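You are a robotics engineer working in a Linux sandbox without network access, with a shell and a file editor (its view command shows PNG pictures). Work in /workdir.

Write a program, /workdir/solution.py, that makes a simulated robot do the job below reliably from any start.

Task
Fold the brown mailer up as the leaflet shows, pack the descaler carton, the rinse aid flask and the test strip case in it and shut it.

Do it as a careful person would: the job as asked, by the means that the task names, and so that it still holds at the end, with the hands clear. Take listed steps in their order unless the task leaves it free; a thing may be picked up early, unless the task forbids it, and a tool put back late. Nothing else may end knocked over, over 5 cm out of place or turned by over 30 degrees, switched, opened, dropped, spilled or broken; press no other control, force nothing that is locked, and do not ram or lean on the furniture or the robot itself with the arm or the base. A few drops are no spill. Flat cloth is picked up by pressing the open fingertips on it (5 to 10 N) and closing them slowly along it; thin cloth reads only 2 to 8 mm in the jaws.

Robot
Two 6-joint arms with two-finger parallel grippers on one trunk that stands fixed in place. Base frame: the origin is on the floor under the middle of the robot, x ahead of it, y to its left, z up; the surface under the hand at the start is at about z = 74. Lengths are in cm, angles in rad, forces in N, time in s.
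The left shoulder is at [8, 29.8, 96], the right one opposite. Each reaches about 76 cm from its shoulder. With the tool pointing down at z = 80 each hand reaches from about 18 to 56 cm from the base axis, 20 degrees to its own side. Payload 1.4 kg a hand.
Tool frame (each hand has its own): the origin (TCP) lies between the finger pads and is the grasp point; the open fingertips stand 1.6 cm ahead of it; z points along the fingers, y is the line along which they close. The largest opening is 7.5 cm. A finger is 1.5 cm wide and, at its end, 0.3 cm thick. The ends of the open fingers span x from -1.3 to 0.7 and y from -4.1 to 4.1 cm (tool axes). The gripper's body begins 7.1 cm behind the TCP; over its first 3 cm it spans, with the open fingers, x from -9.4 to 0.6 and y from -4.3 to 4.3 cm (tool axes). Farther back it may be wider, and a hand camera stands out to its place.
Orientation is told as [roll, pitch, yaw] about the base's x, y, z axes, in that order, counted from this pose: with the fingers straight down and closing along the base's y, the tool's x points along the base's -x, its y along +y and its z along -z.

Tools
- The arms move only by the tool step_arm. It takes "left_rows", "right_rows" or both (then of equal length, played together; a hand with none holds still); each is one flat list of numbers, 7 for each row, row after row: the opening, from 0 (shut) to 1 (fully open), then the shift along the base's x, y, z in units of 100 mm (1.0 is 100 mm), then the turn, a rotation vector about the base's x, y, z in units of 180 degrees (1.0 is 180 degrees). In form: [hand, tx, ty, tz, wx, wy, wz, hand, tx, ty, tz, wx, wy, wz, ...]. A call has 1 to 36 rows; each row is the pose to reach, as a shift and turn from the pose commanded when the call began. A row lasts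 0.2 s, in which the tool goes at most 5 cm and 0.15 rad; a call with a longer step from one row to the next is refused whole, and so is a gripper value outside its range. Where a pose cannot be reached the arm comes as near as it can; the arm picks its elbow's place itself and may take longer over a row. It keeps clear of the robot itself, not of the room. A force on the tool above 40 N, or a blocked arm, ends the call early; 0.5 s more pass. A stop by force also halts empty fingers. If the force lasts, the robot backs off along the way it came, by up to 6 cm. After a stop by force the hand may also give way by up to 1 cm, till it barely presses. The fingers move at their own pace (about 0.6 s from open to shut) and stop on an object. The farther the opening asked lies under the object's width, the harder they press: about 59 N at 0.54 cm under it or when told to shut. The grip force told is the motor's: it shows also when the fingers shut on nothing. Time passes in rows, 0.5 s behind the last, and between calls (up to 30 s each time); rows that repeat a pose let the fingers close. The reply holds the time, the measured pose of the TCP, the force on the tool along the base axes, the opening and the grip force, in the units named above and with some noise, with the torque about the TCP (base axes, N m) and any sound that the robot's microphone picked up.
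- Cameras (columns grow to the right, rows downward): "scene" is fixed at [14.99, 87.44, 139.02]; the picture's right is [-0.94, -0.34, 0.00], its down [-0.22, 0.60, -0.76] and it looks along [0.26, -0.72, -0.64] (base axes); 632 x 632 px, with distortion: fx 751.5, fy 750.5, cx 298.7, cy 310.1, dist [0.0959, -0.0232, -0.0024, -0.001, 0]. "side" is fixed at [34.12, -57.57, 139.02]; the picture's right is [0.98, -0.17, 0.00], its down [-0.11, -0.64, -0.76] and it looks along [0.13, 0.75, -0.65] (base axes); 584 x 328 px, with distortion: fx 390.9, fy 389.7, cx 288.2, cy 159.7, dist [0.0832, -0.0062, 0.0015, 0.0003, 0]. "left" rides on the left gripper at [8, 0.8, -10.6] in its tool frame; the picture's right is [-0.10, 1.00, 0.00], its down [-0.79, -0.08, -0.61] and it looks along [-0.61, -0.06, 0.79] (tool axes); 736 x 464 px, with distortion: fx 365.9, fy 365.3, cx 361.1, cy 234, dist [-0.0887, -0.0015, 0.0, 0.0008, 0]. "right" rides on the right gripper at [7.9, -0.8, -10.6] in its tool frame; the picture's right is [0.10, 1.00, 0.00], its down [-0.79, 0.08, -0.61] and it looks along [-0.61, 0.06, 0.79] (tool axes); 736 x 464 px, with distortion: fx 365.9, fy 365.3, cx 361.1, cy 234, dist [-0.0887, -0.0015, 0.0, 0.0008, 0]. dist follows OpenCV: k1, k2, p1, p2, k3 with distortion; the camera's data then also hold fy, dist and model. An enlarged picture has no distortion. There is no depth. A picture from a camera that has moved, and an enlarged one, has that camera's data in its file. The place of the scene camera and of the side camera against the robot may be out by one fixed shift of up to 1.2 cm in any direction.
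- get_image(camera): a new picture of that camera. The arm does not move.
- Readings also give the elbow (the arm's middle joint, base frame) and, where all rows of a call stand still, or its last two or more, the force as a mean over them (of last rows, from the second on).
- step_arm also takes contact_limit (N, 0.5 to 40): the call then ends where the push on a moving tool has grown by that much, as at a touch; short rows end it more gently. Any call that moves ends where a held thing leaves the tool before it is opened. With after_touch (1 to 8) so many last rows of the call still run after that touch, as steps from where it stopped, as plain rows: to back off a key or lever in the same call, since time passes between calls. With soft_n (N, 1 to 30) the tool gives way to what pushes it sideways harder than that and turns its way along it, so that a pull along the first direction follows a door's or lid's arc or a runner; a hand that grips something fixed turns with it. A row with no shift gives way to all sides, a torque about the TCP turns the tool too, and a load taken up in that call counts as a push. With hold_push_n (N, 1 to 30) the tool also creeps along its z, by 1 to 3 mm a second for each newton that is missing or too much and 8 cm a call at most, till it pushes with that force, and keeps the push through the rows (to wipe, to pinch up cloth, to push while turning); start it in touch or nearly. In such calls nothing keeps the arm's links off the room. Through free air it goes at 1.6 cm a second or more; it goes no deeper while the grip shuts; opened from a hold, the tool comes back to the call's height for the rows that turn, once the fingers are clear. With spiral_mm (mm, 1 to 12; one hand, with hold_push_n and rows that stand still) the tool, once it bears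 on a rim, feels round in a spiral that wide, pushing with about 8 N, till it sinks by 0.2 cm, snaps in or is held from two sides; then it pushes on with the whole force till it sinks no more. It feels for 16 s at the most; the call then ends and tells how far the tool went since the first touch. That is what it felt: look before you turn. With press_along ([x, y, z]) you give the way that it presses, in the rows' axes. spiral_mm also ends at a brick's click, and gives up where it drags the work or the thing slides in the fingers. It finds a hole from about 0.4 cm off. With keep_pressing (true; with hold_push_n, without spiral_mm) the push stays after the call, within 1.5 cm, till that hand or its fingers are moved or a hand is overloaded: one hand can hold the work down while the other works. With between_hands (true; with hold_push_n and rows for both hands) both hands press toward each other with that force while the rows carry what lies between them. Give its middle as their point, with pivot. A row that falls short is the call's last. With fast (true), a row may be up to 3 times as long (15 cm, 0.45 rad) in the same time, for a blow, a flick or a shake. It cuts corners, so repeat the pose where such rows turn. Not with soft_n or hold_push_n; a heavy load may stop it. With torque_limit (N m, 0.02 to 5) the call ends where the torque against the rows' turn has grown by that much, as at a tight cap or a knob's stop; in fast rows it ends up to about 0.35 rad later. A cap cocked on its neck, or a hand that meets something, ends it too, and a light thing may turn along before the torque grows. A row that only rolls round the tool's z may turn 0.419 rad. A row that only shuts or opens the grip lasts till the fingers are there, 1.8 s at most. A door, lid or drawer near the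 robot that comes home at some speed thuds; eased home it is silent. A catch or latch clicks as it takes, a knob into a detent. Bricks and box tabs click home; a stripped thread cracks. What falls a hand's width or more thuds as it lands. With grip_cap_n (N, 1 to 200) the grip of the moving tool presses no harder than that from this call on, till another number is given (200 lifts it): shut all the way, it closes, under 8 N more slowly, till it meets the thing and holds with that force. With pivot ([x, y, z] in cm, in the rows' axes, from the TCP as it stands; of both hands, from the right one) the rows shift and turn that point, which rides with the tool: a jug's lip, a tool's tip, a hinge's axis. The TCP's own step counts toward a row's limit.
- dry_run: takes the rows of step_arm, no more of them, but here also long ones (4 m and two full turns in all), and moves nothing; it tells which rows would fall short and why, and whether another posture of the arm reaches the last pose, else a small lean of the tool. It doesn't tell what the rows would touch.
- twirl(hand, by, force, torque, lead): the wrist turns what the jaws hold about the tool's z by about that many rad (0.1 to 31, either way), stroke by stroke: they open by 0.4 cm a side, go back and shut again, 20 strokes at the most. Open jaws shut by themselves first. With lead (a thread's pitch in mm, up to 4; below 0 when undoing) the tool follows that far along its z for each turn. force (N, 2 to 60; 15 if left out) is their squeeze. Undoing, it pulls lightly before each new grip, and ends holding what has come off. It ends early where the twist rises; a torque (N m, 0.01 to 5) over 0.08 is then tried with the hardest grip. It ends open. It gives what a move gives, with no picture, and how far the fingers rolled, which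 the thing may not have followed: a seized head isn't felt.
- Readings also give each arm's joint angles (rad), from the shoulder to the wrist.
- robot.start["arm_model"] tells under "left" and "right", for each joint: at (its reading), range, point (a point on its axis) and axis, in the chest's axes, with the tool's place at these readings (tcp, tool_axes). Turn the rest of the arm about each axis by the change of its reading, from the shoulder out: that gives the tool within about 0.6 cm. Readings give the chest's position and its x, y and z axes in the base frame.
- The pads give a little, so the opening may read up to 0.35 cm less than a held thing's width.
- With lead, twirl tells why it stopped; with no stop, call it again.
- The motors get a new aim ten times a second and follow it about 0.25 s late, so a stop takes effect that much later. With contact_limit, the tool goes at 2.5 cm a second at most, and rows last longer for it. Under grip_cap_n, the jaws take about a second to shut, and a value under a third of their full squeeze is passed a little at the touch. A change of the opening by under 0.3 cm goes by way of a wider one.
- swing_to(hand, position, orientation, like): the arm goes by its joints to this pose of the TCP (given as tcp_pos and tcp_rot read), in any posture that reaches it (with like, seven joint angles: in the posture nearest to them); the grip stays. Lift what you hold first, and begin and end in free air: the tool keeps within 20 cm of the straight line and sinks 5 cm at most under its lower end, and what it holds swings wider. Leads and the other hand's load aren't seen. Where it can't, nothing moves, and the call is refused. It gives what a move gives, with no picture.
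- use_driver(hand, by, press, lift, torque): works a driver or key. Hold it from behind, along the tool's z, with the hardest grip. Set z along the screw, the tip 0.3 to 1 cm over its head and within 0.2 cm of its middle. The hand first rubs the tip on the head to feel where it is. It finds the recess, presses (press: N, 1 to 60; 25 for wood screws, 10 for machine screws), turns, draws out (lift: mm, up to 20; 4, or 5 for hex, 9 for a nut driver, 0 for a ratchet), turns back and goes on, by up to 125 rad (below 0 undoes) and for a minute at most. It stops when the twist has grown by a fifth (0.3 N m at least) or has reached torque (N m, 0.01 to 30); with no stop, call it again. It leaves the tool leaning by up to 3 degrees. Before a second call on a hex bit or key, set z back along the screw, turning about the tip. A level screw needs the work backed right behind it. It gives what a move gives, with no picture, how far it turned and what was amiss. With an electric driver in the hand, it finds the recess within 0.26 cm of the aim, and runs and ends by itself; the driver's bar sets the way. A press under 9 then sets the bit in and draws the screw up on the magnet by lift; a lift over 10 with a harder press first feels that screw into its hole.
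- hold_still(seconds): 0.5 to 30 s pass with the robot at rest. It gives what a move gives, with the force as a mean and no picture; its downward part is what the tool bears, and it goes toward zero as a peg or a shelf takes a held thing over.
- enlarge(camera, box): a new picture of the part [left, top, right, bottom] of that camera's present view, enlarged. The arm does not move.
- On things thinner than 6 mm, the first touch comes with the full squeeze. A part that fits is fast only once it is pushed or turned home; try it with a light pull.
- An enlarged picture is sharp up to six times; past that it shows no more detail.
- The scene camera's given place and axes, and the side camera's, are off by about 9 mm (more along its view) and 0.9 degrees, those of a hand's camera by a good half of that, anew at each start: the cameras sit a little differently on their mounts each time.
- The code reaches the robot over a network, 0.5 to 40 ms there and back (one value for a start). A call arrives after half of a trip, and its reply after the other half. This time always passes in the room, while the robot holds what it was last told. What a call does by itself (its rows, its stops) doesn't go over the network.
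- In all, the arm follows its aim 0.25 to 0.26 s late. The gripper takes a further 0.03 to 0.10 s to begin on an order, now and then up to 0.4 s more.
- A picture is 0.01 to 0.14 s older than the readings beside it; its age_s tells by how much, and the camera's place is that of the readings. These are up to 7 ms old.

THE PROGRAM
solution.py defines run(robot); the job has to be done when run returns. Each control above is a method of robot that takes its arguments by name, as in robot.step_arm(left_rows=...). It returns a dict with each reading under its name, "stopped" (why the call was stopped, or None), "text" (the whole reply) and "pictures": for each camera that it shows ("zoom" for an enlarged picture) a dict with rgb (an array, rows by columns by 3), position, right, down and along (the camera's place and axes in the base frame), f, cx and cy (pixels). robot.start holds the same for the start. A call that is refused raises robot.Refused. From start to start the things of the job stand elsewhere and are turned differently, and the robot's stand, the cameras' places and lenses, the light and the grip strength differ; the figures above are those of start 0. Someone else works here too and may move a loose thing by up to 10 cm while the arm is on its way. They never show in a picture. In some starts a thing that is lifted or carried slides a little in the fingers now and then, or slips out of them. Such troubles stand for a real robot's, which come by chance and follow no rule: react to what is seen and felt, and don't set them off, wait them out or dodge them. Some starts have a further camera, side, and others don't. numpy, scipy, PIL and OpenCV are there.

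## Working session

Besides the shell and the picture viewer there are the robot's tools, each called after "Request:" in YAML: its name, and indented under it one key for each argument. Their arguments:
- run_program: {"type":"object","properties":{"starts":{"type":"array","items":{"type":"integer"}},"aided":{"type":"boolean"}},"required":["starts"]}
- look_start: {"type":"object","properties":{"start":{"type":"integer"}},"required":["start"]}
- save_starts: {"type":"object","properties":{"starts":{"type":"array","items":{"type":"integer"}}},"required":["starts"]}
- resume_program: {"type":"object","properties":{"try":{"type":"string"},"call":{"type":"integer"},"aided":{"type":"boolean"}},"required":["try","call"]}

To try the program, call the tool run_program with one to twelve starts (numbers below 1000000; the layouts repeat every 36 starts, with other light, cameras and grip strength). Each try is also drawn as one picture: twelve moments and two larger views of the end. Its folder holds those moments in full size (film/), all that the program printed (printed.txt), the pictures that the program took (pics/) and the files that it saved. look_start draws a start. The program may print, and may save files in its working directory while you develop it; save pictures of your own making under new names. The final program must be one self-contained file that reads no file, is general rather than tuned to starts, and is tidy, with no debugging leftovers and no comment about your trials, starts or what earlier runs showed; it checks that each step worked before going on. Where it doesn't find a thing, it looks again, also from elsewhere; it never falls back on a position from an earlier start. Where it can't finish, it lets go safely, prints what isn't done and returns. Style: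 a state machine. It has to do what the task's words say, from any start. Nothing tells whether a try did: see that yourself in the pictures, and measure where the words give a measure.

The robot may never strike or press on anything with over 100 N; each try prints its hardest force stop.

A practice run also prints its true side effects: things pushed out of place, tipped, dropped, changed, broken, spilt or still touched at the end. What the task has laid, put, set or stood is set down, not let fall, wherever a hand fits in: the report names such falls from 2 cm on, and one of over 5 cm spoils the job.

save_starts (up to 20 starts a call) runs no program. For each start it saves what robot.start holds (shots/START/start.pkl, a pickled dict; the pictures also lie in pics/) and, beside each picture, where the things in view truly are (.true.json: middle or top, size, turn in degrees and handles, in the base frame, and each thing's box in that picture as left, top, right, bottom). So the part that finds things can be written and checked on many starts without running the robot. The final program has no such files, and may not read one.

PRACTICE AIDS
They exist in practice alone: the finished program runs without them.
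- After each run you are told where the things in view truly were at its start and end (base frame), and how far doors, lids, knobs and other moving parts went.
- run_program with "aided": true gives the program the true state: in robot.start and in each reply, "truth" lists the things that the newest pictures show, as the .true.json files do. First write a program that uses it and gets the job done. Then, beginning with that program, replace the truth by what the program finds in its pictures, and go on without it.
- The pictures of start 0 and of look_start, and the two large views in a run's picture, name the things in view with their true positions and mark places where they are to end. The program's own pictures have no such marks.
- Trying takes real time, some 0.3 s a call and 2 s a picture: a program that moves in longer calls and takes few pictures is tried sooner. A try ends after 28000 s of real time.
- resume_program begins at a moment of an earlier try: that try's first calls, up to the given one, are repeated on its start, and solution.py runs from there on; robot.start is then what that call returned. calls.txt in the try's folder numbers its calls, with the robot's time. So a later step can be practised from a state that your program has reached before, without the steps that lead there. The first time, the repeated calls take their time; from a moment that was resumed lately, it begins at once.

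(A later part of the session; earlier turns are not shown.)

```bash
cd /workdir; cat src/h_crew.py src/e_arm.py
```

```text
# ---------------------------------------------------------- moving and looking

LOOKOUTS = ((30, 24, 100), (28, 34, 99), (25, 44, 98), (22, 52, 100))


def locate(views, guess, shapes, reach, doubted=()):
    """The fit of the mailer to the views.

    `shapes` are the crease angles that it may have by now, `reach` is how far it may
    have slid, and the `doubted` creases may stand at any angle.
    """
    def fitted(mailer, slide, loose):
        creases = np.where(np.abs(mailer.angles) > 1, 2.5, 0.3)
        creases[[INDEX[name] for name in loose]] = 10
        return Fit(views, mailer, vec(1, 1, 3) * slide, creases, [0.05, 0.05, 0.05, 0.12, 0.12, 0.12])

    loose = sorted({name for shape in shapes for name in shape})
    fit = fitted(guess, reach, loose)
    fit.align([0, 1, 2], vec(0.4, 0.4, 1.5) * reach, 3 + int(np.log2(reach)))
    fit.refine()
    if shapes:
        placed = fit.mailer()
        chosen = max((placed.folded(shape) for shape in shapes), key=lambda mailer: fitted(mailer, 1, ()).full_score(0 * fit.change))
        fit = fitted(chosen, 1, loose)
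        fit.refine((8, 6, 4, 3, 3))
    if doubted:
        fit = fitted(fit.mailer(), 1, doubted)
        for name in doubted:
            fit.scan(name, np.arange(-16, 112, 8))
        fit = fitted(fit.mailer(), 1, loose)
        fit.refine((8, 6, 4, 3, 3))
    return fit


class Crew(Arms):
    """Takes the hands round the mailer and keeps track of it."""

    def __init__(self, robot):
        super().__init__(robot)
        self.mailer = None
        self.shapes, self.views = [], []
        self.releases = {}

    def body(self, hand):
        return balls(hand, self.pose(hand), self.joints(hand))

    def clearances(self, hand, pose, other):
        q = joints_for(hand, pose)
        if joint_room(q) < -0.02:
            return np.full(6, -99.0)
        body = balls(hand, pose, q)
        load = [(*(pose.place + pose.axes @ vec(x, 0, 1)), 3) for x in (-2.5, 2.5) if hand == self.laden]
        return vec(self.mailer.room(np.vstack([body, *load])), gap(body, other) - 2.8, platform_room(body) - 0.3,
                   table_room(body) - 2, pose.place[2] - TABLE - 4.5, 60 - (body[:, 0] + body[:, 3]).max())

    def route(self, hand, goal):
        """A path through free air to the goal, or None."""
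        start, other = self.goal(hand), self.body(OTHER[hand])
        if joint_room(joints_for(hand, goal)) < 0:
            return None
        needed = np.minimum(1.5, np.minimum(*(self.clearances(hand, pose, other) for pose in (start, goal))) - 0.3)
        needed[1] = max(needed[1], 0)
        home = Pose(vec(32, -26 * SIGN[hand], 99), DOWN, goal.width)
        for via, height in product(([], [home]), (0, 84, 88, 93, 98, 104)):
            first, last = (pose.raised(max(0, height - pose.place[2])) for pose in (start, goal))
            stops = [stop for stop in (start, first, *via, last, goal) if joint_room(joints_for(hand, stop)) > -0.02]
            path = [pose for a, b in zip(stops, stops[1:]) if norm(a.place - b.place) > 0.01 for pose in joint_path(hand, a, b)]
            if all((self.clearances(hand, pose, other) >= needed).all() for pose in path):
                return path or [goal]
        return None

    def reach(self, hand, goal):
        path = self.route(hand, goal)
        if path is None and OTHER[hand] not in self.releases:
            self.park(OTHER[hand], LOOKOUTS[2:])
            path = self.route(hand, goal)
        if path is None:
            raise Setback(f'the {hand} hand finds no way')
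        self.play({hand: path}, step=4.4, swing=7.7, hold=1, free=True)

    def park(self, hand, places=LOOKOUTS, avoid=None):
        """Takes a hand to a place from which it sees the mailer, clear of some balls."""
        middle = self.mailer.frame.points((0, 5, 0))
        for (x, y, z), part in product(places, (0, 0.25, 0.5, 1)):
            ahead = vec(x + 22, -y * SIGN[hand], TABLE)
            pose = gazing(vec(x, -y * SIGN[hand], z), middle + (ahead - middle) * part)
            if ease(hand, [pose])[0] > 0 and (avoid is None or gap(balls(hand, pose), avoid) > 6):
                if pose.near(self.goal(hand), 1, 15):
                    return
                path = self.route(hand, pose)
                if path:
                    self.play({hand: path}, step=4.4, swing=7.7, hold=1, free=True)
                    return

    def park_both(self):
        for hand in sorted(HANDS, key=lambda hand: self.goal(hand).place[2], reverse=True):
            self.park(hand)

    def look(self, cameras, reach=1.0, doubted=()):
        """Brings the mailer's pose and creases up to date; returns whether it was seen clearly."""
        self.views, fits = [self.view(camera) for camera in cameras], []
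        for each in (reach, 3 * reach, 9 * reach):
            fit = locate(self.views, self.mailer, self.shapes, each, doubted)
            fits.append((fit.share(), fit.mailer()))
            if fits[-1][0] > 0.72:
                break
        share, mailer = max(fits, key=lambda fit: fit[0] - 0.05 * (fit is not fits[0]))
        if share > 0.6:
            self.mailer, self.shapes = mailer, []
        return share > 0.6

    def expect(self, changes, *others):
        """Notes the crease angles that a step should leave, and those that it may leave if it fails."""
        self.mailer = self.mailer.folded(changes)
        self.shapes = [changes, *others] * bool(others)

    def do(self, hand, path, **manner):
        self.play({hand: self.mailer.frame.poses(path)}, **manner)

    def follow(self, hand, path, hinge=None):
        """Takes a loaded hand along a path, allowing at each pose for what it is off.

        Round a hinge that runs along the mailer's x, the hand gives way along the radius.
        """
        frame, arm, given = self.mailer.frame, self.arm[hand], 0.0
        for pose in path:
            radius = 0 * X if hinge is None else (pose.place - hinge) * (0, 1, 1)
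            radius = frame.axes @ radius / max(norm(radius), 1)
            self.play({hand: [frame.pose(pose).moved(given * radius)]}, step=1)
            off = self.error(hand) @ radius
            arm.goal, given = arm.goal.moved(-off * radius), given - off
            self.trim(hand, 0.5)

    def go_over(self, hand, move, frame):
        if OTHER[hand] not in self.releases:
            swept = np.vstack([balls(hand, pose) for pose in frame.poses(key_poses(move)) if joints_for(hand, pose) is not None])
            if gap(self.body(OTHER[hand]), swept) < 6:
                self.park(OTHER[hand], avoid=swept)
        self.reach(hand, frame.pose(move['over'][0]))

    def begin(self, hand, move):
        self.approach(hand, move)
        self.descend(hand, move)

    def approach(self, hand, move):
        """Takes the hand over the place of a move and looks once more."""
        planned = self.mailer.frame
        self.go_over(hand, move, planned)
        if not (self.look([hand]) or OTHER[hand] in self.releases or self.look([OTHER[hand]])):
            raise Setback('the mailer is not seen clearly')
        if not self.mailer.frame.near(planned, 2.5, 7):
            raise Setback('the mailer lies elsewhere now')

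    def descend(self, hand, move):
        self.releases[hand] = self.mailer.frame.poses(move['over'][::-1])
        self.do(hand, move['over'] + move['down'], hold=1, free=True)
        self.settle(hand)

    def hold(self, hand, move):
        """Sets a hand to hold the mailer till it is told to let go."""
        self.begin(hand, move)
        self.releases[hand] = self.mailer.frame.poses(move['leave'])
        if 'shut' in move:
            self.shut_on(hand, move['shut'])
        self.do(hand, move['press'], step=0.4 if 'shut' not in move else 1)

    def shut_on(self, hand, path):
        self.do(hand, path, hold=3)
        if self.width(hand) < 0.08:
            raise Setback(f'the {hand} hand has missed the card')

    def back_off(self, hand):
        """Opens the jaws a little, and takes them off whatever they touch and above the mailer."""
        self.releases.pop(hand)
        self.arm[hand].cap, self.arm[hand].bias = FULL_GRIP, np.zeros(6)
        pose = self.pose(hand).opened(min(FULL_WIDTH, self.width(hand) + 2))
        path = [pose, pose, pose.drawn(3)] + [pose.drawn(5).raised(up) for up in (4, 8, 12) if pose.place[2] + up < 94]
        self.play({hand: list(takewhile(lambda pose: joint_room(joints_for(hand, pose)) > -0.02, path))}, step=1.5)

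    def let_go(self, hand, path=None):
        """Takes the hand off the mailer, along this path or the one that was kept for it."""
        kept = self.releases.pop(hand)
        self.arm[hand].cap, self.arm[hand].bias = FULL_GRIP, np.zeros(6)
        self.play({hand: self.mailer.frame.poses(path) if path else kept}, step=1.5)
# ---------------------------------------------------------------------- arms

FRICTION = vec(0.25, 1.3, 0.9, 0.9, 0.6, 0.6) * DEG
NEAR_ENOUGH = vec(0.06, 0.08, 0.08, 0.15, 0.15, 0.4) * DEG
LARGEST_BIAS = vec(2, 2, 2, 5, 5, 3) * DEG
FULL_GRIP = 200
# The poses in which each arm has been stopped; other ways are tried first from then on.
MISHAPS = {hand: [] for hand in HANDS}


def rows_between(start, end, step, swing):
    """The number of rows in which no row moves more than `step`, turns more than `swing` or adds over 4 N."""
    needs = (norm(end.place - start.place) / step, norm(turn_of(end.axes @ start.axes.T)) / swing,
             norm(end.force - start.force) / 4)
    return max(1, int(np.ceil(max(needs) - 1e-6)))


def subdivided(starts, paths, step, swing):
    """The hands' paths, cut into rows that are played together."""
    rows, last = {hand: [] for hand in paths}, dict(starts)
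    for poses in zip(*paths.values()):
        count = max(rows_between(last[hand], pose, step, swing) for hand, pose in zip(paths, poses))
        for hand, pose in zip(paths, poses):
            rows[hand] += [last[hand].toward(pose, (i + 1) / count) for i in range(count)]
            last[hand] = pose
    return rows


class Arm:
    """Turns the poses that a hand is to take into orders that allow for its soft, rubbing joints."""

    def __init__(self, hand):
        self.hand = hand
        self.goal = self.told = None
        self.cap = self.told_cap = FULL_GRIP
        self.lag = np.array([-FRICTION, FRICTION])
        self.heading, self.bias = np.zeros(6), np.zeros(6)

    def order(self, offsets):
        q = joints_for(self.hand, self.goal)
        q = q + joint_torques(self.hand, q, self.goal) / STIFFNESS + self.bias - offsets
        q += self.lag.mean(0) + (self.lag[1] - self.lag[0]) / 2 * self.heading
        return pose_at(self.hand, np.clip(q, LOWER + 0.003, UPPER - 0.003), self.goal.width)

    def advance(self, pose, offsets):
        moved = joints_for(self.hand, pose) - joints_for(self.hand, self.goal)
        self.heading = np.clip(self.heading + np.clip(moved / (0.15 * DEG), -1, 1), -1, 1)
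        self.goal = pose
        return self.order(offsets)

    def learn(self, before, after):
        """Notes how far each joint trails its order; `before` and `after` are readings around a free move."""
        trail = joints_for(self.hand, self.told) - after
        for j in np.flatnonzero((np.abs(self.heading) > 0.99) & (np.abs(trail) < 2.5 * DEG)):
            side, sign = int(self.heading[j] > 0), self.heading[j]
            if (after[j] - before[j]) * sign > 0.1 * DEG or (trail[j] - self.lag[side, j]) * sign > 0:
                self.lag[side, j] += 0.6 * (trail[j] - self.lag[side, j])


class Arms:
    """Both arms and the cameras, in true coordinates."""

    def __init__(self, robot):
        self.robot = robot
        self.reading = robot.start
        self.calibration = Calibration()
        self.arm = {hand: Arm(hand) for hand in HANDS}
        self.clicks, self.laden = 0, None

    def read_joints(self, hand):
        return np.delete(self.reading[hand + '_joint angles'], 2)

    def joints(self, hand):
        return self.read_joints(hand) + self.calibration.offsets[hand]

    def width(self, hand):
        return self.reading[hand + '_gripper_width']

    def pose(self, hand):
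        return pose_at(hand, self.joints(hand), self.width(hand))

    def goal(self, hand):
        return self.arm[hand].goal

    def error(self, hand):
        return self.goal(hand).place - self.pose(hand).place

    def bearing(self, hand):
        return self.reading[hand + '_force'][2] > 8

    def call(self, control, **arguments):
        try:
            self.reading = getattr(self.robot, control)(**arguments)
        except self.robot.Refused as refusal:
            raise Setback(f'a call was refused: {refusal}') from refusal
        self.clicks += self.reading['text'].count('click')

    def wait(self, seconds):
        self.call('hold_still', seconds=seconds)

    def restart(self, hand, width):
        """Orders the arm to the pose that it reads, so that its order is known again, and makes that its goal."""
        arm, place, turned = self.arm[hand], self.reading[hand + '_tcp_pos'], self.reading[hand + '_tcp_rot']
        arm.told = Pose(place, Rotation.from_euler('xyz', turned).as_matrix() @ DOWN, min(width, FULL_WIDTH))
        self.relax(hand)
        self.call('swing_to', hand=hand, position=list(place), orientation=list(turned),
                  like=list(self.reading[hand + '_joint angles']))

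    def relax(self, hand):
        """Makes the pose that the hand is in its goal, without load."""
        arm = self.arm[hand]
        arm.goal = pose_at(hand, np.clip(self.joints(hand), LOWER + 0.01, UPPER - 0.01), arm.told.width)
        arm.heading, arm.bias = np.zeros(6), np.zeros(6)

    def play(self, paths, step=2.5, swing=6.0, hold=0, free=False):
        """Moves the hands along their paths; `hold` repeats the last row and `free` says that nothing is touched."""
        rows = subdivided({hand: self.goal(hand) for hand in paths}, paths, step, swing)
        if any(joint_room(joints_for(hand, pose)) < -0.03 for hand in rows for pose in rows[hand]):
            raise Setback('a pose is out of reach')
        before = {hand: self.read_joints(hand) for hand in rows}
        for hand, poses in rows.items():
            rows[hand] = [self.arm[hand].advance(pose, self.calibration.offsets[hand]) for pose in poses]
            rows[hand] += rows[hand][-1:] * hold
        self.send(rows)
        for hand in rows if free else ():
            self.arm[hand].learn(before[hand], self.read_joints(hand))

    def send(self, rows):
        """Sends orders, and takes them up again where a call ends only because something left the fingers."""
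        while any(rows.values()):
            rows = subdivided({hand: self.arm[hand].told for hand in rows}, rows, 4.8, 8.3)
            arguments = {'grip_cap_n': arm.cap for arm in map(self.arm.get, rows) if arm.cap != arm.told_cap}
            for hand, poses in rows.items():
                told = self.arm[hand].told
                arguments[hand + '_rows'] = [float(value) for pose in poses[:36] for value in (
                    min(1.0, max(0.0, pose.width / FULL_WIDTH)), *((pose.place - told.place) / 10),
                    *(turn_of(pose.axes @ told.axes.T) / 180))]
            self.call('step_arm', **arguments)
            for hand, poses in rows.items():
                self.arm[hand].told, self.arm[hand].told_cap = poses[:36][-1], self.arm[hand].cap
            done = self.after_stop(rows) if self.reading['stopped'] or 'out of reach' in self.reading['text'] else 36
            rows = {hand: poses[done:] for hand, poses in rows.items()}

    def after_stop(self, rows):
        """A stop voids both arms' orders.  Returns the number of rows that need not be sent again."""
        stopped, slip = self.reading['stopped'], re.search(r'stopped in row (\d+).*left the tool', self.reading['text'])
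        if not slip or self.laden:
            for hand in HANDS if stopped else rows:
                self.restart(hand, self.arm[hand].told.width if hand not in rows else self.width(hand))
            for hand in rows:
                MISHAPS[hand].append(self.pose(hand))
            raise Setback('an arm was stopped' if stopped else 'an arm fell short')
        done = int(slip.group(1)) - 1
        for hand, arm in self.arm.items():
            kept = arm.told, arm.goal, arm.heading, arm.bias
            self.restart(hand, rows[hand][done].width if hand in rows else arm.told.width)
            order, arm.goal, arm.heading, arm.bias = kept
            if hand not in rows and norm(arm.goal.force) > 0:
                self.send({hand: [order]})
        return done

    def settle(self, hand, tolerance=0.15):
        """Brings a free hand to its goal against the joints' friction, or just above what it touches there."""
        arm = self.arm[hand]
        for _ in range(4):
            if self.bearing(hand):
                self.play({hand: [arm.goal.raised(0.3)]}, hold=1)
                continue
            if norm(self.error(hand)) < tolerance:
                break
            before = self.read_joints(hand)
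            off = joints_for(hand, arm.goal) - self.joints(hand)
            arm.heading = np.where(np.abs(off) > NEAR_ENOUGH, np.sign(off), arm.heading / 2)
            self.send({hand: [arm.order(self.calibration.offsets[hand])] * 2})
            arm.learn(before, self.read_joints(hand))

    def trim(self, hand, gain):
        """Allows in later orders for a part of what a loaded hand is off its goal."""
        arm = self.arm[hand]
        off = joints_for(hand, arm.goal) - self.joints(hand)
        arm.bias = np.clip(arm.bias + gain * off, -LARGEST_BIAS, LARGEST_BIAS)

    def view(self, camera):
        """A camera's picture with its true pose and the robot masked."""
        view = View(self.robot.get_image(camera=camera)['pictures'][camera])
        if camera in HANDS:
            view.hand, view.joints = camera, self.read_joints(camera)
            view.place, view.axes = self.calibration.camera(camera, view.joints)
        view.mask_robot(camera, {hand: self.pose(hand) for hand in HANDS}, {hand: self.joints(hand) for hand in HANDS}, 4)
        return view
```

```bash
cd /workdir; cat src/g_plan.py
```

```text
# ------------------------------------------------------------------ planning

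Choice = namedtuple('Choice', 'score hand move swept')
HAND_GAP = 3.5
LIFTED = 5.5
HANDLES = ('front', 'right wing', 'left wing')
BUILDING_PLACE = Frame(39.5, 0, -90)
SHUTTING_PLACE = Frame(37.5, 5, -10)


def ranked(options, frame, mailer, skip=()):
    """Of options (hand, move, cost) in a frame, those that the arms can do, best first."""
    choices = []
    for hand, move, cost in options:
        poses = frame.poses(key_poses(move))
        score, swept = ease(hand, poses)
        if score > 0:
            cost += sum(0.4 for mishap in MISHAPS[hand] if any(pose.near(mishap, 4, 11) for pose in poses))
            choices.append(Choice(score - cost - max(0, 0.5 - mailer.room(swept, skip)) / 2, hand, move, swept))
    return sorted(choices, key=lambda choice: -choice.score)


def best(choices, what):
    if not choices:
        raise Setback(f'no hand can {what}')
    return choices[0]


def paired(workers, holders, frame, across=0 * X):
    """The best pair of a working and a holding hand that keep clear of each other, in a list.

    A holder does best where it is not set off from the worker in the direction `across`.
    """
    top, found = -np.inf, []
    for hand in HANDS:
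        others = [holder for holder in holders if holder.hand != hand]
        bodies = np.array([balls(other.hand, frame.pose(other.move['press'][0])) for other in others]).reshape(-1, 4)
        merits = vec(*(other.score for other in others))
        places = vec(*(other.move['press'][0].place @ across for other in others))
        for worker in (worker for worker in workers if worker.hand == hand and others):
            scores = np.minimum(worker.score, merits) + 0.2 * (worker.score + merits)
            if scores.max() <= top:
                break
            apart = (cdist(bodies[:, :3], worker.swept[:, :3]) - worker.swept[:, 3]).min(1) - bodies[:, 3]
            room = apart.reshape(len(others), -1).min(1)
            scores -= np.abs(places - worker.move['down'][0].place @ across) / 25 + np.maximum(0, 6 - room) / 5
            scores[room < HAND_GAP] = -np.inf
            if scores.max() > top:
                top, found = scores.max(), [(worker, others[scores.argmax()])]
    return found


def plan_sightings(hand, target, count=6):
    """Poses from which a hand's camera sees the table round a target, as unlike one another as may be."""
    ahead = (target - arm_base(hand)) * (1, 1, 0)
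    distance, ahead = norm(ahead), ahead / norm(ahead)
    target = target - np.clip(distance - 40, 0, 14) * ahead
    poses = [gazing(target - back * turn(Z, swing) @ ahead + up * Z, target)
             for swing, back, up in product((-85, -45, 0, 45, 85), (7, 14, 21, 28), (20, 26))]
    poses = [pose for pose in poses if ease(hand, [pose])[0] > 0.5]
    joints, chosen = np.array([joints_for(hand, pose) for pose in poses]), [0]
    while len(chosen) < min(count, len(poses)):
        chosen.append(cdist(joints, joints[chosen]).min(1).argmax())
    return [poses[i] for i in sorted(chosen, key=lambda i: joints[i, 5])]


def flap_approaches(flap):
    """The hands, the places along a flap and the sides for the gripper's tail from which it may be worked."""
    across = cross(Z, FLAPS[flap][1])
    return product(HANDS, (-7, -3.5, 3.5, 7) if flap == 'front' else (0,), (across, -across))


def plan_prying(mailer, flap):
    options = ((hand, prying(flap, along, tail, lean, top), abs(lean) / 60 + (35 - top) / 20)
               for hand, along, tail in flap_approaches(flap) for lean, top in product((-14, 0, 12, 22, 30), (26, 30, 35)))
    return best(ranked(options, mailer.frame, mailer, [flap]), 'lift the ' + flap)


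def plan_holding(mailer, flap, hands, spots, push):
    """Ways to pin the mailer at some spots, clear of a flap that is being folded over."""
    options = ((hand, holding(spot, turn(Z, angle) @ X, lean, FULL_WIDTH, push), abs(lean) / 200)
               for hand, spot, angle, lean in product(hands, spots, range(0, 360, 45), (-20, 0, 15, 24, 32)))
    passing = [mailer.folded({flap: angle}) for angle in (110, 130, 150)]
    return [holder for holder in ranked(options, mailer.frame, mailer) if min(each.room(holder.swept) for each in passing) > 0]


def plan_wedging(mailer, flap):
    """A hand that folds the front wall or a wing, and one that holds the panel next to it."""
    outward = FLAPS[flap][1]
    if flap == 'front':
        top, push, spots = 149, 25, product((-7, -3.5, 0, 3.5, 7), (2, 3.3))
    else:
        top, push, spots = 168, 18, product(vec(-3, -5.5, -7.8) * outward[0], (14.5, 17.5, 20))
    options = ((hand, wedging(flap, along, tail, lean, tilt, mailer[flap], top),
                abs(lean) / 100 + max(0, 20 - tilt + 12 * (tilt > 22)) / 50)
               for hand, along, tail in flap_approaches(flap) for lean, tilt in product((-15, 0, 15, 28), (0, 10, 20, 25, 32)))
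    workers = ranked(options, mailer.frame, mailer, [name for name in NAMES if flap in name])
    holders = plan_holding(mailer, flap, sorted({OTHER[worker.hand] for worker in workers}), spots, push)
    return best(paired(workers, holders, mailer.frame, cross(Z, outward)), 'fold the ' + flap)


def first_flap(mailer):
    """The flap that is best folded where the blank lies, to serve as its handle."""
    def merit(flap):
        try:
            choices = plan_prying(mailer, flap), *plan_wedging(mailer.folded({flap: 10}), flap)
        except Setback:
            return -9
        return min(choice.score for choice in choices) + 0.4 * (flap == 'front')

    if mailer['front'] > LIFTED or merit('front') > 0.65:
        return 'front'
    return next((flap for flap in HANDLES if mailer[flap] > LIFTED), None) or max(HANDLES, key=merit)


def plan_cranking(mailer):
    workers = ranked((('right', cranking(lean), abs(lean - 20) / 80) for lean in (8, 16, 24, 32)),
                     mailer.frame, mailer, ['right wing', 'lid'])
    holders = ranked((('left', holding(CRANK_HOLD, turn(Z, angle) @ X, 30, 0.6, 29, 0.13 * Y), 0) for angle in (5, 15)),
                     mailer.frame, mailer.folded({'back': 135, 'lid': -126}))
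    return best(paired(workers, holders, mailer.frame), 'fold the back wall')


def carrying_frames(mailer, goal, far):
    """The frames on the mailer's way to a goal, bent toward the robot where it would reach beyond x = far."""
    count = int(max(abs(wrap(goal.yaw - mailer.frame.yaw)) / 6, norm(goal.origin - mailer.frame.origin) / 1.5)) + 2
    frames = [mailer.frame.toward(goal, part) for part in np.linspace(0, 1, count)]
    reach = [np.vstack(mailer.moved(frame).outline())[:, 0].max() for frame in frames]
    far = max(far, reach[0], reach[-1])
    return [Frame(frame.origin[0] - max(0, x - far), frame.origin[1], frame.yaw) for frame, x in zip(frames, reach)]


def handles(mailer):
    """The grips by which the mailer may be carried, each with its cost and the panels that it may touch."""
    if mailer['right outer'] > 80:
        for hand, side, lean in product(HANDS, HANDS, (0, 15, 30)):
            yield (hand, wall_gripping(SIGN[side], 0, 4.4, lean, 0), abs(lean - 15) / 60), [name for name in NAMES if side in name]
        return
    for flap in [flap for flap in HANDLES if mailer[flap] > 65]:
        ways = product((-4, 4), [mailer[flap]]) if flap == 'front' else product([0], (mailer[flap], 90))
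        for hand, (along, angle), end, lean in product(HANDS, ways, (1, -1), (0, 15, 30, -15)):
            yield (hand, flap_gripping(mailer, flap, along, angle, end, lean), abs(lean) / 60 + 0.3 * (flap != 'front')), [flap, 'lid']


def plan_carrying(mailer, frames):
    """The grip that carries the mailer farthest along the frames, and those that it passes."""
    plans = []
    for option, skip in handles(mailer):
        passed = list(takewhile(bool, (ranked([option], frame, mailer.moved(frame), skip) for frame in frames)))
        if len(passed) > 1:
            swept = np.vstack([choices[0].swept for choices in passed[::3] + passed[-1:]])
            plans.append((Choice(min(choices[0].score for choices in passed), *option[:2], swept), frames[:len(passed)]))
    return best(sorted(plans, key=lambda plan: -len(plan[1]) - 3 * plan[0].score), 'move the mailer')


def plan_lid(mailer, make, what):
    """The lean at which a move of the left hand on the lid goes best, and that move."""
    moves = {lean: make(mailer['back'], mailer.lid, mailer['tuck'], lean) for lean in (8, 16, 22, 28, 35)}
    options = [('left', move, abs(lean - 15) / 50) for lean, move in moves.items()]
    chosen = best(ranked(options, mailer.frame, mailer, NAMES), what).move
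    return next((lean, move) for lean, move in moves.items() if move is chosen)


def cells(points):
    return (points[..., :2] - GRID[0, 0, :2]) / CELL


def room_map(shapes):
    """For each cell of the grid, the distance to the nearest of some convex shapes."""
    canvas = np.ones(GRID.shape[:2], np.uint8)
    for corners in shapes:
        cv2.fillConvexPoly(canvas, cv2.convexHull((cells(corners) * 8).astype(np.int32)), 0, shift=3)
    return np.minimum(cv2.distanceTransform(canvas, cv2.DIST_L2, 5) * CELL, 50)


def item_rim(name, frame):
    """Points round an item, with room for the flask's cap."""
    half = ITEMS[name][0] / 2 + 1.9 * X * name.endswith('flask')
    return frame.points(np.array(list(product((-1, -0.5, 0, 0.5, 1), (-1, 1), (0,)))) * half)


class Table:
    """The part of the table that may be used, as a map of the distance from its border."""

    def __init__(self, views, shapes):
        corners = np.vstack(shapes)
        low, high = corners.min(0), corners.max(0)
        self.far = max(60, high[0])
        self.flat_place = Frame(np.clip(self.far - 29, 31.5, 38.5), 0, -90)
        votes = sum(bare_table(view, GRID.reshape(-1, 3)) for view in views).reshape(GRID.shape[:2])
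        usable = ((votes > 0) | (room_map(shapes) < 2.5)).astype(np.uint8)
        usable = cv2.morphologyEx(usable, cv2.MORPH_CLOSE, np.ones((3, 3)))
        usable &= ((GRID >= (max(18, low[0] - 4), low[1] - 8, 0)) & (GRID <= (self.far, max(34, high[1] + 2), 99))).all(2)
        self.room = cv2.distanceTransform(usable, cv2.DIST_L2, 5) * CELL

    def room_while_flat(self, blank, flap):
        """For each cell, how far it lies outside what the blank and the hands will need if this flap is folded first."""
        carried = blank.folded({flap: 90})
        swept = [corners for frame in carrying_frames(carried, self.flat_place, self.far) for corners in carried.moved(frame).outline()]
        worked = blank.outline([flap]) + Mailer(self.flat_place).outline(['left wing', 'right wing'])
        return np.minimum.reduce([room_map(swept) - 1.5, room_map(worked) - 4.2, room_while_building(carried)])


def room_while_building(mailer):
    """For each cell, how far it lies outside what the mailer and the hands need at the building place."""
    placed = mailer.moved(BUILDING_PLACE)
    worked = ['base'] + ['front'] * (mailer['front'] < 60) + [side + ' inner' for side in HANDS]
    return np.minimum(room_map(placed.outline()) - 1.5, room_map(placed.outline(worked)) - 4.2)


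def in_the_way(name, frame, room):
    return lookup(room, cells(item_rim(name, frame))[None]).min() < 0


def plan_packing(name, frame, mailer, floor):
    """Grips on an item from which it can be laid in the box, each with its path from beside the box into it."""
    plans = []
    options = [(hand, item_grip(name, end, lean), abs(lean - 12) / 60) for hand, end, lean in product(HANDS, (1, -1), (10, 18, 27))]
    for choice in ranked(options, frame, mailer):
        grip, k = choice.move['shut'][0], SIGN[choice.hand]
        laid = grip.turned(turn(Z, 0 if grip.axes[0, 0] * k > 0 else 180), shift=vec(0, 0.5, floor))
        laying = {'beside': [laid.shifted(vec(k * 18, 0, 3.2 - floor))],
                  'over': [laid.shifted(vec(k * x, 0, 9 - floor)) for x in (17, 0)], 'down': [laid.raised(0.5)]}
        plans += [(choice._replace(score=min(choice.score, end.score)), end)
                  for end in ranked([(choice.hand, laying, 0)], mailer.frame, mailer, NAMES)]
    return sorted(plans, key=lambda plan: -plan[0].score)


def free_spots(name, frame, room):
    """Frames at which the item lies where the map has room, nearest first."""
    centres = GRID[::3, ::3].reshape(-1, 3)
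    spots = []
    for yaw in range(0, 180, 30):
        rims = centres[:, None] + item_rim(name, Frame(0, 0, yaw)) - TABLE * Z
        for centre, spare in zip(centres, lookup(room, cells(rims)).min(1)):
            if spare > 0:
                spots.append((norm(centre - frame.origin) - 3 * min(spare, 2), Frame(*centre[:2], yaw)))
    return [spot for _, spot in sorted(spots, key=lambda spot: spot[0])]


def plan_picking(name, frame, mailer):
    options = [(hand, item_grip(name, end, lean, skew, along), abs(lean) / 100 + abs(skew) / 40 + along / 4)
               for hand, end, lean, skew, along in product(HANDS, (1, -1), (-20, 0, 15, 30, 44), (0, 14, -14), (0, 1))]
    return ranked(options, frame, mailer)


def plan_shifting(name, frame, grips, table, room, others):
    """One of these grips, and a spot out of the way where the item can be set down; or None.

    Spots from which it can be packed directly come first, and wide margins before narrow ones.
    """
    grips = sorted((grip for hand in HANDS for grip in [grip for grip in grips if grip.hand == hand][:4]), key=lambda grip: -grip.score)
    easy = [grip for grip in grips if grip.score > min(0.35, grips[0].score - 0.15)]
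    for usable, (slack, packable) in product((easy, grips[len(easy):]), ((0, True), (1.2, True), (0.6, False), (2.2, False))):
        free = np.minimum(np.minimum(room, room_map(others) - 4) + slack, table.room - 0.5)
        for spot, grip, flip in product(free_spots(name, frame, free)[:400], usable, (0, 180)):
            goal = Frame(*spot.origin[:2], spot.yaw + flip)
            if ease(grip.hand, goal.poses(key_poses(grip.move)))[0] > 0.3:
                if not packable or any(plan[0].score > 0.3 for plan in plan_packing(name, spot, Mailer(BUILDING_PLACE), CARD)):
                    return grip, goal
    return None


def plan_dragging(name, frame, mailer):
    """A pull that brings an item nearer to an arm."""
    options = []
    for hand, aside, slope in product(HANDS, (0, 20, -20, 40, -40), (48, 55, 65)):
        inward = (arm_base(hand) - frame.origin) * (1, 1, 0)
        toward = frame.axes.T @ turn(Z, aside) @ inward / norm(inward)
        distance = np.clip(norm(inward) - 44, 5, 16)
        passed = frame.points(np.outer(np.linspace(0, distance, 4), toward))
        blocked = max(0, 5 - mailer.distances(passed).min())
        options.append((hand, dragging(name, toward, slope, distance), abs(aside) / 80 + blocked / 3 + norm(inward) / 30))
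    return best(ranked(options, frame, mailer), 'reach the ' + name)
```

```bash
cd /workdir; cat src/a_geo.py; cat dev/lg; cat dev/build.py; ls dev sim
```

```text
"""Folds the flat mailer, packs the three items and shuts the lid.

The program is a state machine (class Job).  Each state looks at the mailer with
a hand camera, does one fold, looks again and names the state that comes next.

Lengths are in cm, forces in N, torques in N m.  Joint angles are in rad, all
other angles in degrees.  The mailer's own frame has its origin on the table under
the middle of the base panel, x toward the right wall and y toward the lid.
"""
import re
from collections import Counter, namedtuple
from itertools import product, takewhile

import cv2
import numpy as np
from scipy.optimize import least_squares
from scipy.spatial.distance import cdist
from scipy.spatial.transform import Rotation

# ------------------------------------------------------------------ geometry

DEG = np.pi / 180
TABLE = 74.0
X, Y, Z = np.eye(3)
DOWN = np.diag([-1.0, 1.0, -1.0])


class Setback(Exception):
    """A step did not go as planned; the state machine looks again and carries on."""


def vec(*values):
    return np.array(values, float)


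def norm(v):
    return float(np.linalg.norm(v))


def sin(angle):
    return np.sin(angle * DEG)


def cos(angle):
    return np.cos(angle * DEG)


def wrap(angle):
    return (angle + 180) % 360 - 180


def cross(a, b):
    return vec(a[1] * b[2] - a[2] * b[1], a[2] * b[0] - a[0] * b[2], a[0] * b[1] - a[1] * b[0])


def turn(axis, angle=1.0):
    """The matrix of a turn by angle * |axis| degrees about the axis."""
    return cv2.Rodrigues(np.asarray(axis, float) * (angle * DEG))[0]


def turn_of(matrix):
    """A matrix's turn as a vector in degrees."""
    return Rotation.from_matrix(matrix).as_rotvec() / DEG


def way(outward, angle):
    """The direction that rises by the angle from a level one."""
    return outward * cos(angle) + Z * sin(angle)


def aim(fingers, tail):
    """Tool axes with z along `fingers` and the gripper's long side (-x) toward `tail`."""
    z = fingers / norm(fingers)
    x = z * (tail @ z) - tail
    x = x / norm(x)
    return np.array([x, cross(z, x), z]).T


class Pose:
    """A hand's place, its axes, its opening, and the force and torque it is to exert."""

    def __init__(self, place, axes, width=0.0, force=(0, 0, 0), torque=(0, 0, 0)):
        self.place = np.asarray(place, float)
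        self.axes = axes
        self.width = width
        self.force = np.asarray(force, float)
        self.torque = np.asarray(torque, float)

    def opened(self, width):
        return Pose(self.place, self.axes, width, self.force, self.torque)

    def loaded(self, force=(0, 0, 0), at=None, torque=(0, 0, 0)):
        lever = np.zeros(3) if at is None else (at - self.place) / 100
        return Pose(self.place, self.axes, self.width, force, cross(lever, force) + torque)

    def moved(self, by):
        return Pose(self.place + by, self.axes, self.width, self.force, self.torque)

    def shifted(self, by):
        return self.moved(by).loaded()

    def raised(self, by):
        return self.shifted(by * Z)

    def drawn(self, by):
        return self.shifted(-by * self.axes[:, 2])

    def turned(self, matrix, about=0.0, shift=0.0):
        place = about + matrix @ (self.place - about) + shift
        return Pose(place, matrix @ self.axes, self.width, matrix @ self.force, matrix @ self.torque)

    def toward(self, other, part):
        def mix(a, b):
            return a + (b - a) * part
        axes = turn(turn_of(other.axes @ self.axes.T), part) @ self.axes
        return Pose(mix(self.place, other.place), axes, mix(self.width, other.width),
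                    mix(self.force, other.force), mix(self.torque, other.torque))

    def near(self, other, distance, angle):
        return norm(other.place - self.place) < distance and norm(turn_of(other.axes @ self.axes.T)) < angle


def tips_at(point, fingers, tail, width=0.0, force=(0, 0, 0), jaw=None, lean=0.0):
    """The pose that puts the fingertips at a point.

    With `jaw`, the tip of the finger on that side goes there.  `lean` lifts the
    gripper's long side, so that the tips rest on their other corner.
    """
    axes = aim(fingers, tail) @ turn(Y, -lean)
    side = 0.0 if jaw is None else np.sign(axes[:, 1] @ jaw) * width / 2
    tip = vec(0.6 * min(1.0, max(-1.0, lean / 8)), side, 1.6)
    return Pose(point - axes @ tip, axes, width).loaded(force, at=point)


class Frame:
    """A place on the table and a turn about the vertical."""

    def __init__(self, x, y, yaw):
        self.origin = vec(x, y, TABLE)
        self.yaw = wrap(yaw)
        self.axes = turn(Z, yaw)

    def points(self, local):
        return self.origin + np.asarray(local, float) @ self.axes.T

    def local(self, points):
        return (points - self.origin) @ self.axes

    def pose(self, local):
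        return local.turned(self.axes, shift=self.origin)

    def poses(self, path):
        return [self.pose(local) for local in path]

    def local_pose(self, pose):
        return pose.turned(self.axes.T, self.origin, -self.origin)

    def toward(self, other, part):
        x, y, _ = self.origin + (other.origin - self.origin) * part
        return Frame(x, y, self.yaw + wrap(other.yaw - self.yaw) * part)

    def near(self, other, distance, angle):
        return norm(other.origin - self.origin) < distance and abs(wrap(other.yaw - self.yaw)) < angle


# -------------------------------------------------------------------- mailer

HANDS = ('left', 'right')
OTHER = {'left': 'right', 'right': 'left'}
SIGN = {'left': -1, 'right': 1}
CARD = 0.3
WALL = 6.91
HALF_DEPTH = 5.39
LID_DEPTH = 10.46


def flipped(outline, sx=1, sy=1):
    points = [(sx * x, sy * y) for x, y in outline]
    return points if sx * sy > 0 else points[::-1]


def symmetric(outline):
    return outline + flipped(outline, -1)


def blank_panels():
    """Each panel's parent, a point on its crease, the crease's axis and its flat outline."""
    ear = [(9.49, 5.68), (14.2, 5.68), (14.62, 6.08), (14.62, 10.5), (12.1, 11.95), (9.49, 12.18)]
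    wing = [(8.72, 12.57), (9.9, 12.7), (11.0, 13.1), (12.9, 14.6), (14.7, 16.85), (14.72, 19.9), (8.72, 22.05)]
    outer = [(9.82, -5.5), (16.73, -5.5), (16.73, 5.5), (9.82, 5.5)]
    top = [(16.73, -5.13), (17.41, -5.13), (17.41, 5.13), (16.73, 5.13)]
    inner = [(17.41, -5.13), (24.3, -4.82), (24.3, 4.82), (17.41, 5.13)]
    panels = {
        'base': (None, 0 * X, X, symmetric([(9.82, -5.39), (9.82, 5.39)])),
        'front': ('base', -5.39 * Y, -X, symmetric([(9.49, -12.3), (9.49, -5.39)])),
        'back': ('base', 5.39 * Y, X, symmetric([(9.49, 5.39), (9.49, 12.3)])),
        'lid': ('back', 12.3 * Y, X, symmetric([(8.72, 12.3), (8.72, 22.76)])),
        'tuck': ('lid', 22.76 * Y, X, symmetric([(8.35, 22.76), (8.35, 26.6), (7.6, 28.3), (5.9, 29.0)])),
    }
    for side, k in SIGN.items():
        panels[side + ' front ear'] = ('front', k * 9.49 * X, -k * Y, flipped(ear, k, -1))
        panels[side + ' back ear'] = ('back', k * 9.49 * X, -k * Y, flipped(ear, k))
        panels[side + ' wing'] = ('lid', k * 8.72 * X, -k * Y, flipped(wing, k))
        panels[side + ' outer'] = ('base', k * 9.82 * X, -k * Y, flipped(outer, k))
        panels[side + ' top'] = (side + ' outer', k * 16.73 * X, -k * Y, flipped(top, k))
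        panels[side + ' inner'] = (side + ' top', k * 17.41 * X, -k * Y, flipped(inner, k))
    return panels


PANELS = blank_panels()
NAMES = list(PANELS)
INDEX = {name: i for i, name in enumerate(NAMES)}
PARENT = [INDEX.get(panel[0], -1) for panel in PANELS.values()]
OUTLINES = [np.array(panel[3]) for panel in PANELS.values()]


def panel_borders():
    """For each panel, rows (a, b, c) such that a x + b y + c is the distance outside a border."""
    borders = np.tile(vec(0, 0, -99), (len(NAMES), 8, 1))
    for i, outline in enumerate(OUTLINES):
        along = np.roll(outline, -1, axis=0) - outline
        outward = along[:, ::-1] * (1, -1) / np.linalg.norm(along, axis=1)[:, None]
        borders[i, :len(outline)] = np.c_[outward, -(outward * outline).sum(1)]
    return borders


def panel_lineage():
    """Entry [i, j] is true where panel i turns with the crease of panel j."""
    lineage = np.eye(len(NAMES), dtype=bool)
    for i in range(1, len(NAMES)):
        lineage[i] |= lineage[PARENT[i]]
    return lineage


BORDERS = panel_borders()
LINEAGE = panel_lineage()


class Mailer:
    """The mailer's place and the angle of each crease, with its panels in the base frame."""

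    def __init__(self, frame, angles=None):
        self.frame = frame
        self.angles = np.zeros(len(NAMES)) if angles is None else np.array(angles, float)
        self.axes = np.empty((len(NAMES), 3, 3))
        self.origins = np.empty((len(NAMES), 3))
        self.axes[0], self.origins[0] = frame.axes, frame.origin + CARD / 2 * Z
        for i in range(1, len(NAMES)):
            _, pivot, axis, _ = PANELS[NAMES[i]]
            fold = turn(axis, self.angles[i])
            self.axes[i] = self.axes[PARENT[i]] @ fold
            self.origins[i] = self.origins[PARENT[i]] + self.axes[PARENT[i]] @ (pivot - fold @ pivot)

    def __getitem__(self, name):
        return float(self.angles[INDEX[name]])

    @property
    def lid(self):
        """The lid's angle to the table: 0 where it lies open and 180 where it is shut."""
        return self['back'] + self['lid']

    def folded(self, changes):
        angles = self.angles.copy()
        for name, angle in changes.items():
            angles[INDEX[name]] = angle
        return Mailer(self.frame, angles)

    def moved(self, frame):
        return Mailer(frame, self.angles)

    def corners(self, i):
        return self.origins[i] + OUTLINES[i] @ self.axes[i, :, :2].T

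    def outline(self, names=NAMES):
        return [self.corners(INDEX[name]) for name in names]

    def in_panels(self, points):
        """The points in each panel's own axes: panels by points by 3."""
        return (points[None] - self.origins[:, None]) @ self.axes

    def distances(self, points):
        """The distance of each point from each panel."""
        local = self.in_panels(points)
        return np.hypot(np.maximum(outside_borders(local), 0), local[..., 2]) - CARD / 2

    def room(self, body, skip=()):
        """The clearance of balls (x, y, z, radius) from the panels that stand up from the table."""
        standing = [i for i, name in enumerate(NAMES) if name not in skip and self.corners(i)[:, 2].max() > TABLE + 2]
        return (self.distances(body[:, :3])[standing] - body[:, 3]).min(initial=9.0) if standing else 9.0

    def hides(self, eye, points):
        """Whether a panel lies between the eye and each point."""
        start, end = self.in_panels(eye[None]), self.in_panels(points)
        through = (start[..., 2] * end[..., 2] < 0) & (np.abs(end[..., 2]) > CARD * 0.6)
        part = start[..., 2] / np.where(through, start[..., 2] - end[..., 2], 1.0)
        return (through & (outside_borders(start + (end - start) * part[..., None]) < 0.1)).any(0)


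def outside_borders(local):
    return (local[..., :2] @ BORDERS[..., :2].transpose(0, 2, 1) + BORDERS[:, None, :, 2]).max(-1)


#!/bin/bash
# lg RUN [from] [to] [more-grep-v]
awk -v a=${2:-0} -v b=${3:-99999} '$1>=a && $1<=b' /workdir/runs/$1*/log.txt | grep -v "settle\|>reach\|>park${4:+\|$4}" | sed 's/  */ /g; s/\. / /g; s/\.\]/]/g; s/\[ /[/g; s/-0 /0 /g; s/ | $//; s/^ //' | cut -c1-170
"""build.py [final] | [opt=value ...] [run checkpoint] [+extra]"""
import sys,glob,base64,os
args=sys.argv[1:]
parts=[open(f).read().strip('\n') for f in sorted(glob.glob('/workdir/src/*.py'))]
code='\n\n\n'.join(parts)+'\n'
if args[:1]!=['final']:
    opts=[a for a in args if '=' in a]; extra=[a[1:] for a in args if a[0]=='+']; rest=[a for a in args if '=' not in a and a[0]!='+']
    code+=open('/workdir/dev/hooks.py').read()+''.join(open('/workdir/dev/%s.py'%e).read() for e in extra)+'OPT.update(%s)\n'%', '.join(opts); st=''
    if rest:
        fs=sorted(glob.glob('/workdir/runs/%s*/cp_*%s*.pkl'%(rest[0],rest[1]))); assert len(fs)==1,fs
        st=base64.b64encode(open(fs[0],'rb').read()).decode(); print('try',fs[0].split('/')[-2],'call',int(fs[0].split('/')[-1].split('_')[1]))
    code+='STATE = %r\n'%st
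open('/workdir/solution.py','w').write(code); compile(code,'solution.py','exec'); print(len(code.split('\n')),'lines')
dev:
base.py
build.py
draw.py
e1.py
e10.py
e11.py
e12.py
e13.py
e14.py
e15.py
e16.py
e17.py
e18.py
e19.py
e2.py
e20.py
e21.py
e22.py
e23.py
e24.py
e25.py
e26.py
e27.py
e28.py
e29.py
e3.py
e30.py
e31.py
e32.py
e33.py
e34.py
e4.py
e5.py
e6.py
e7.py
e8.py
e9.py
ed.py
f1.py
folds.py
hooks.py
ideal.py
kin.py
ld.py
lg
lids.py
mk.py
mont.py
p1.py
p2.py
p3.py
p4.py
p5.py
survey.py
t.py
tap.py
v1.py
vb.py
x1.py

sim:
cal.py
fing.py
go.py
lay.py
model.py
model_old.py
off.py
outline.py
robot.py
run
st.py
t1.py
t10.py
t11.py
t12.py
t2.py
t3.py
t4.py
t5.py
t6.py
t7.py
t8.py
t9.py
top.py
```

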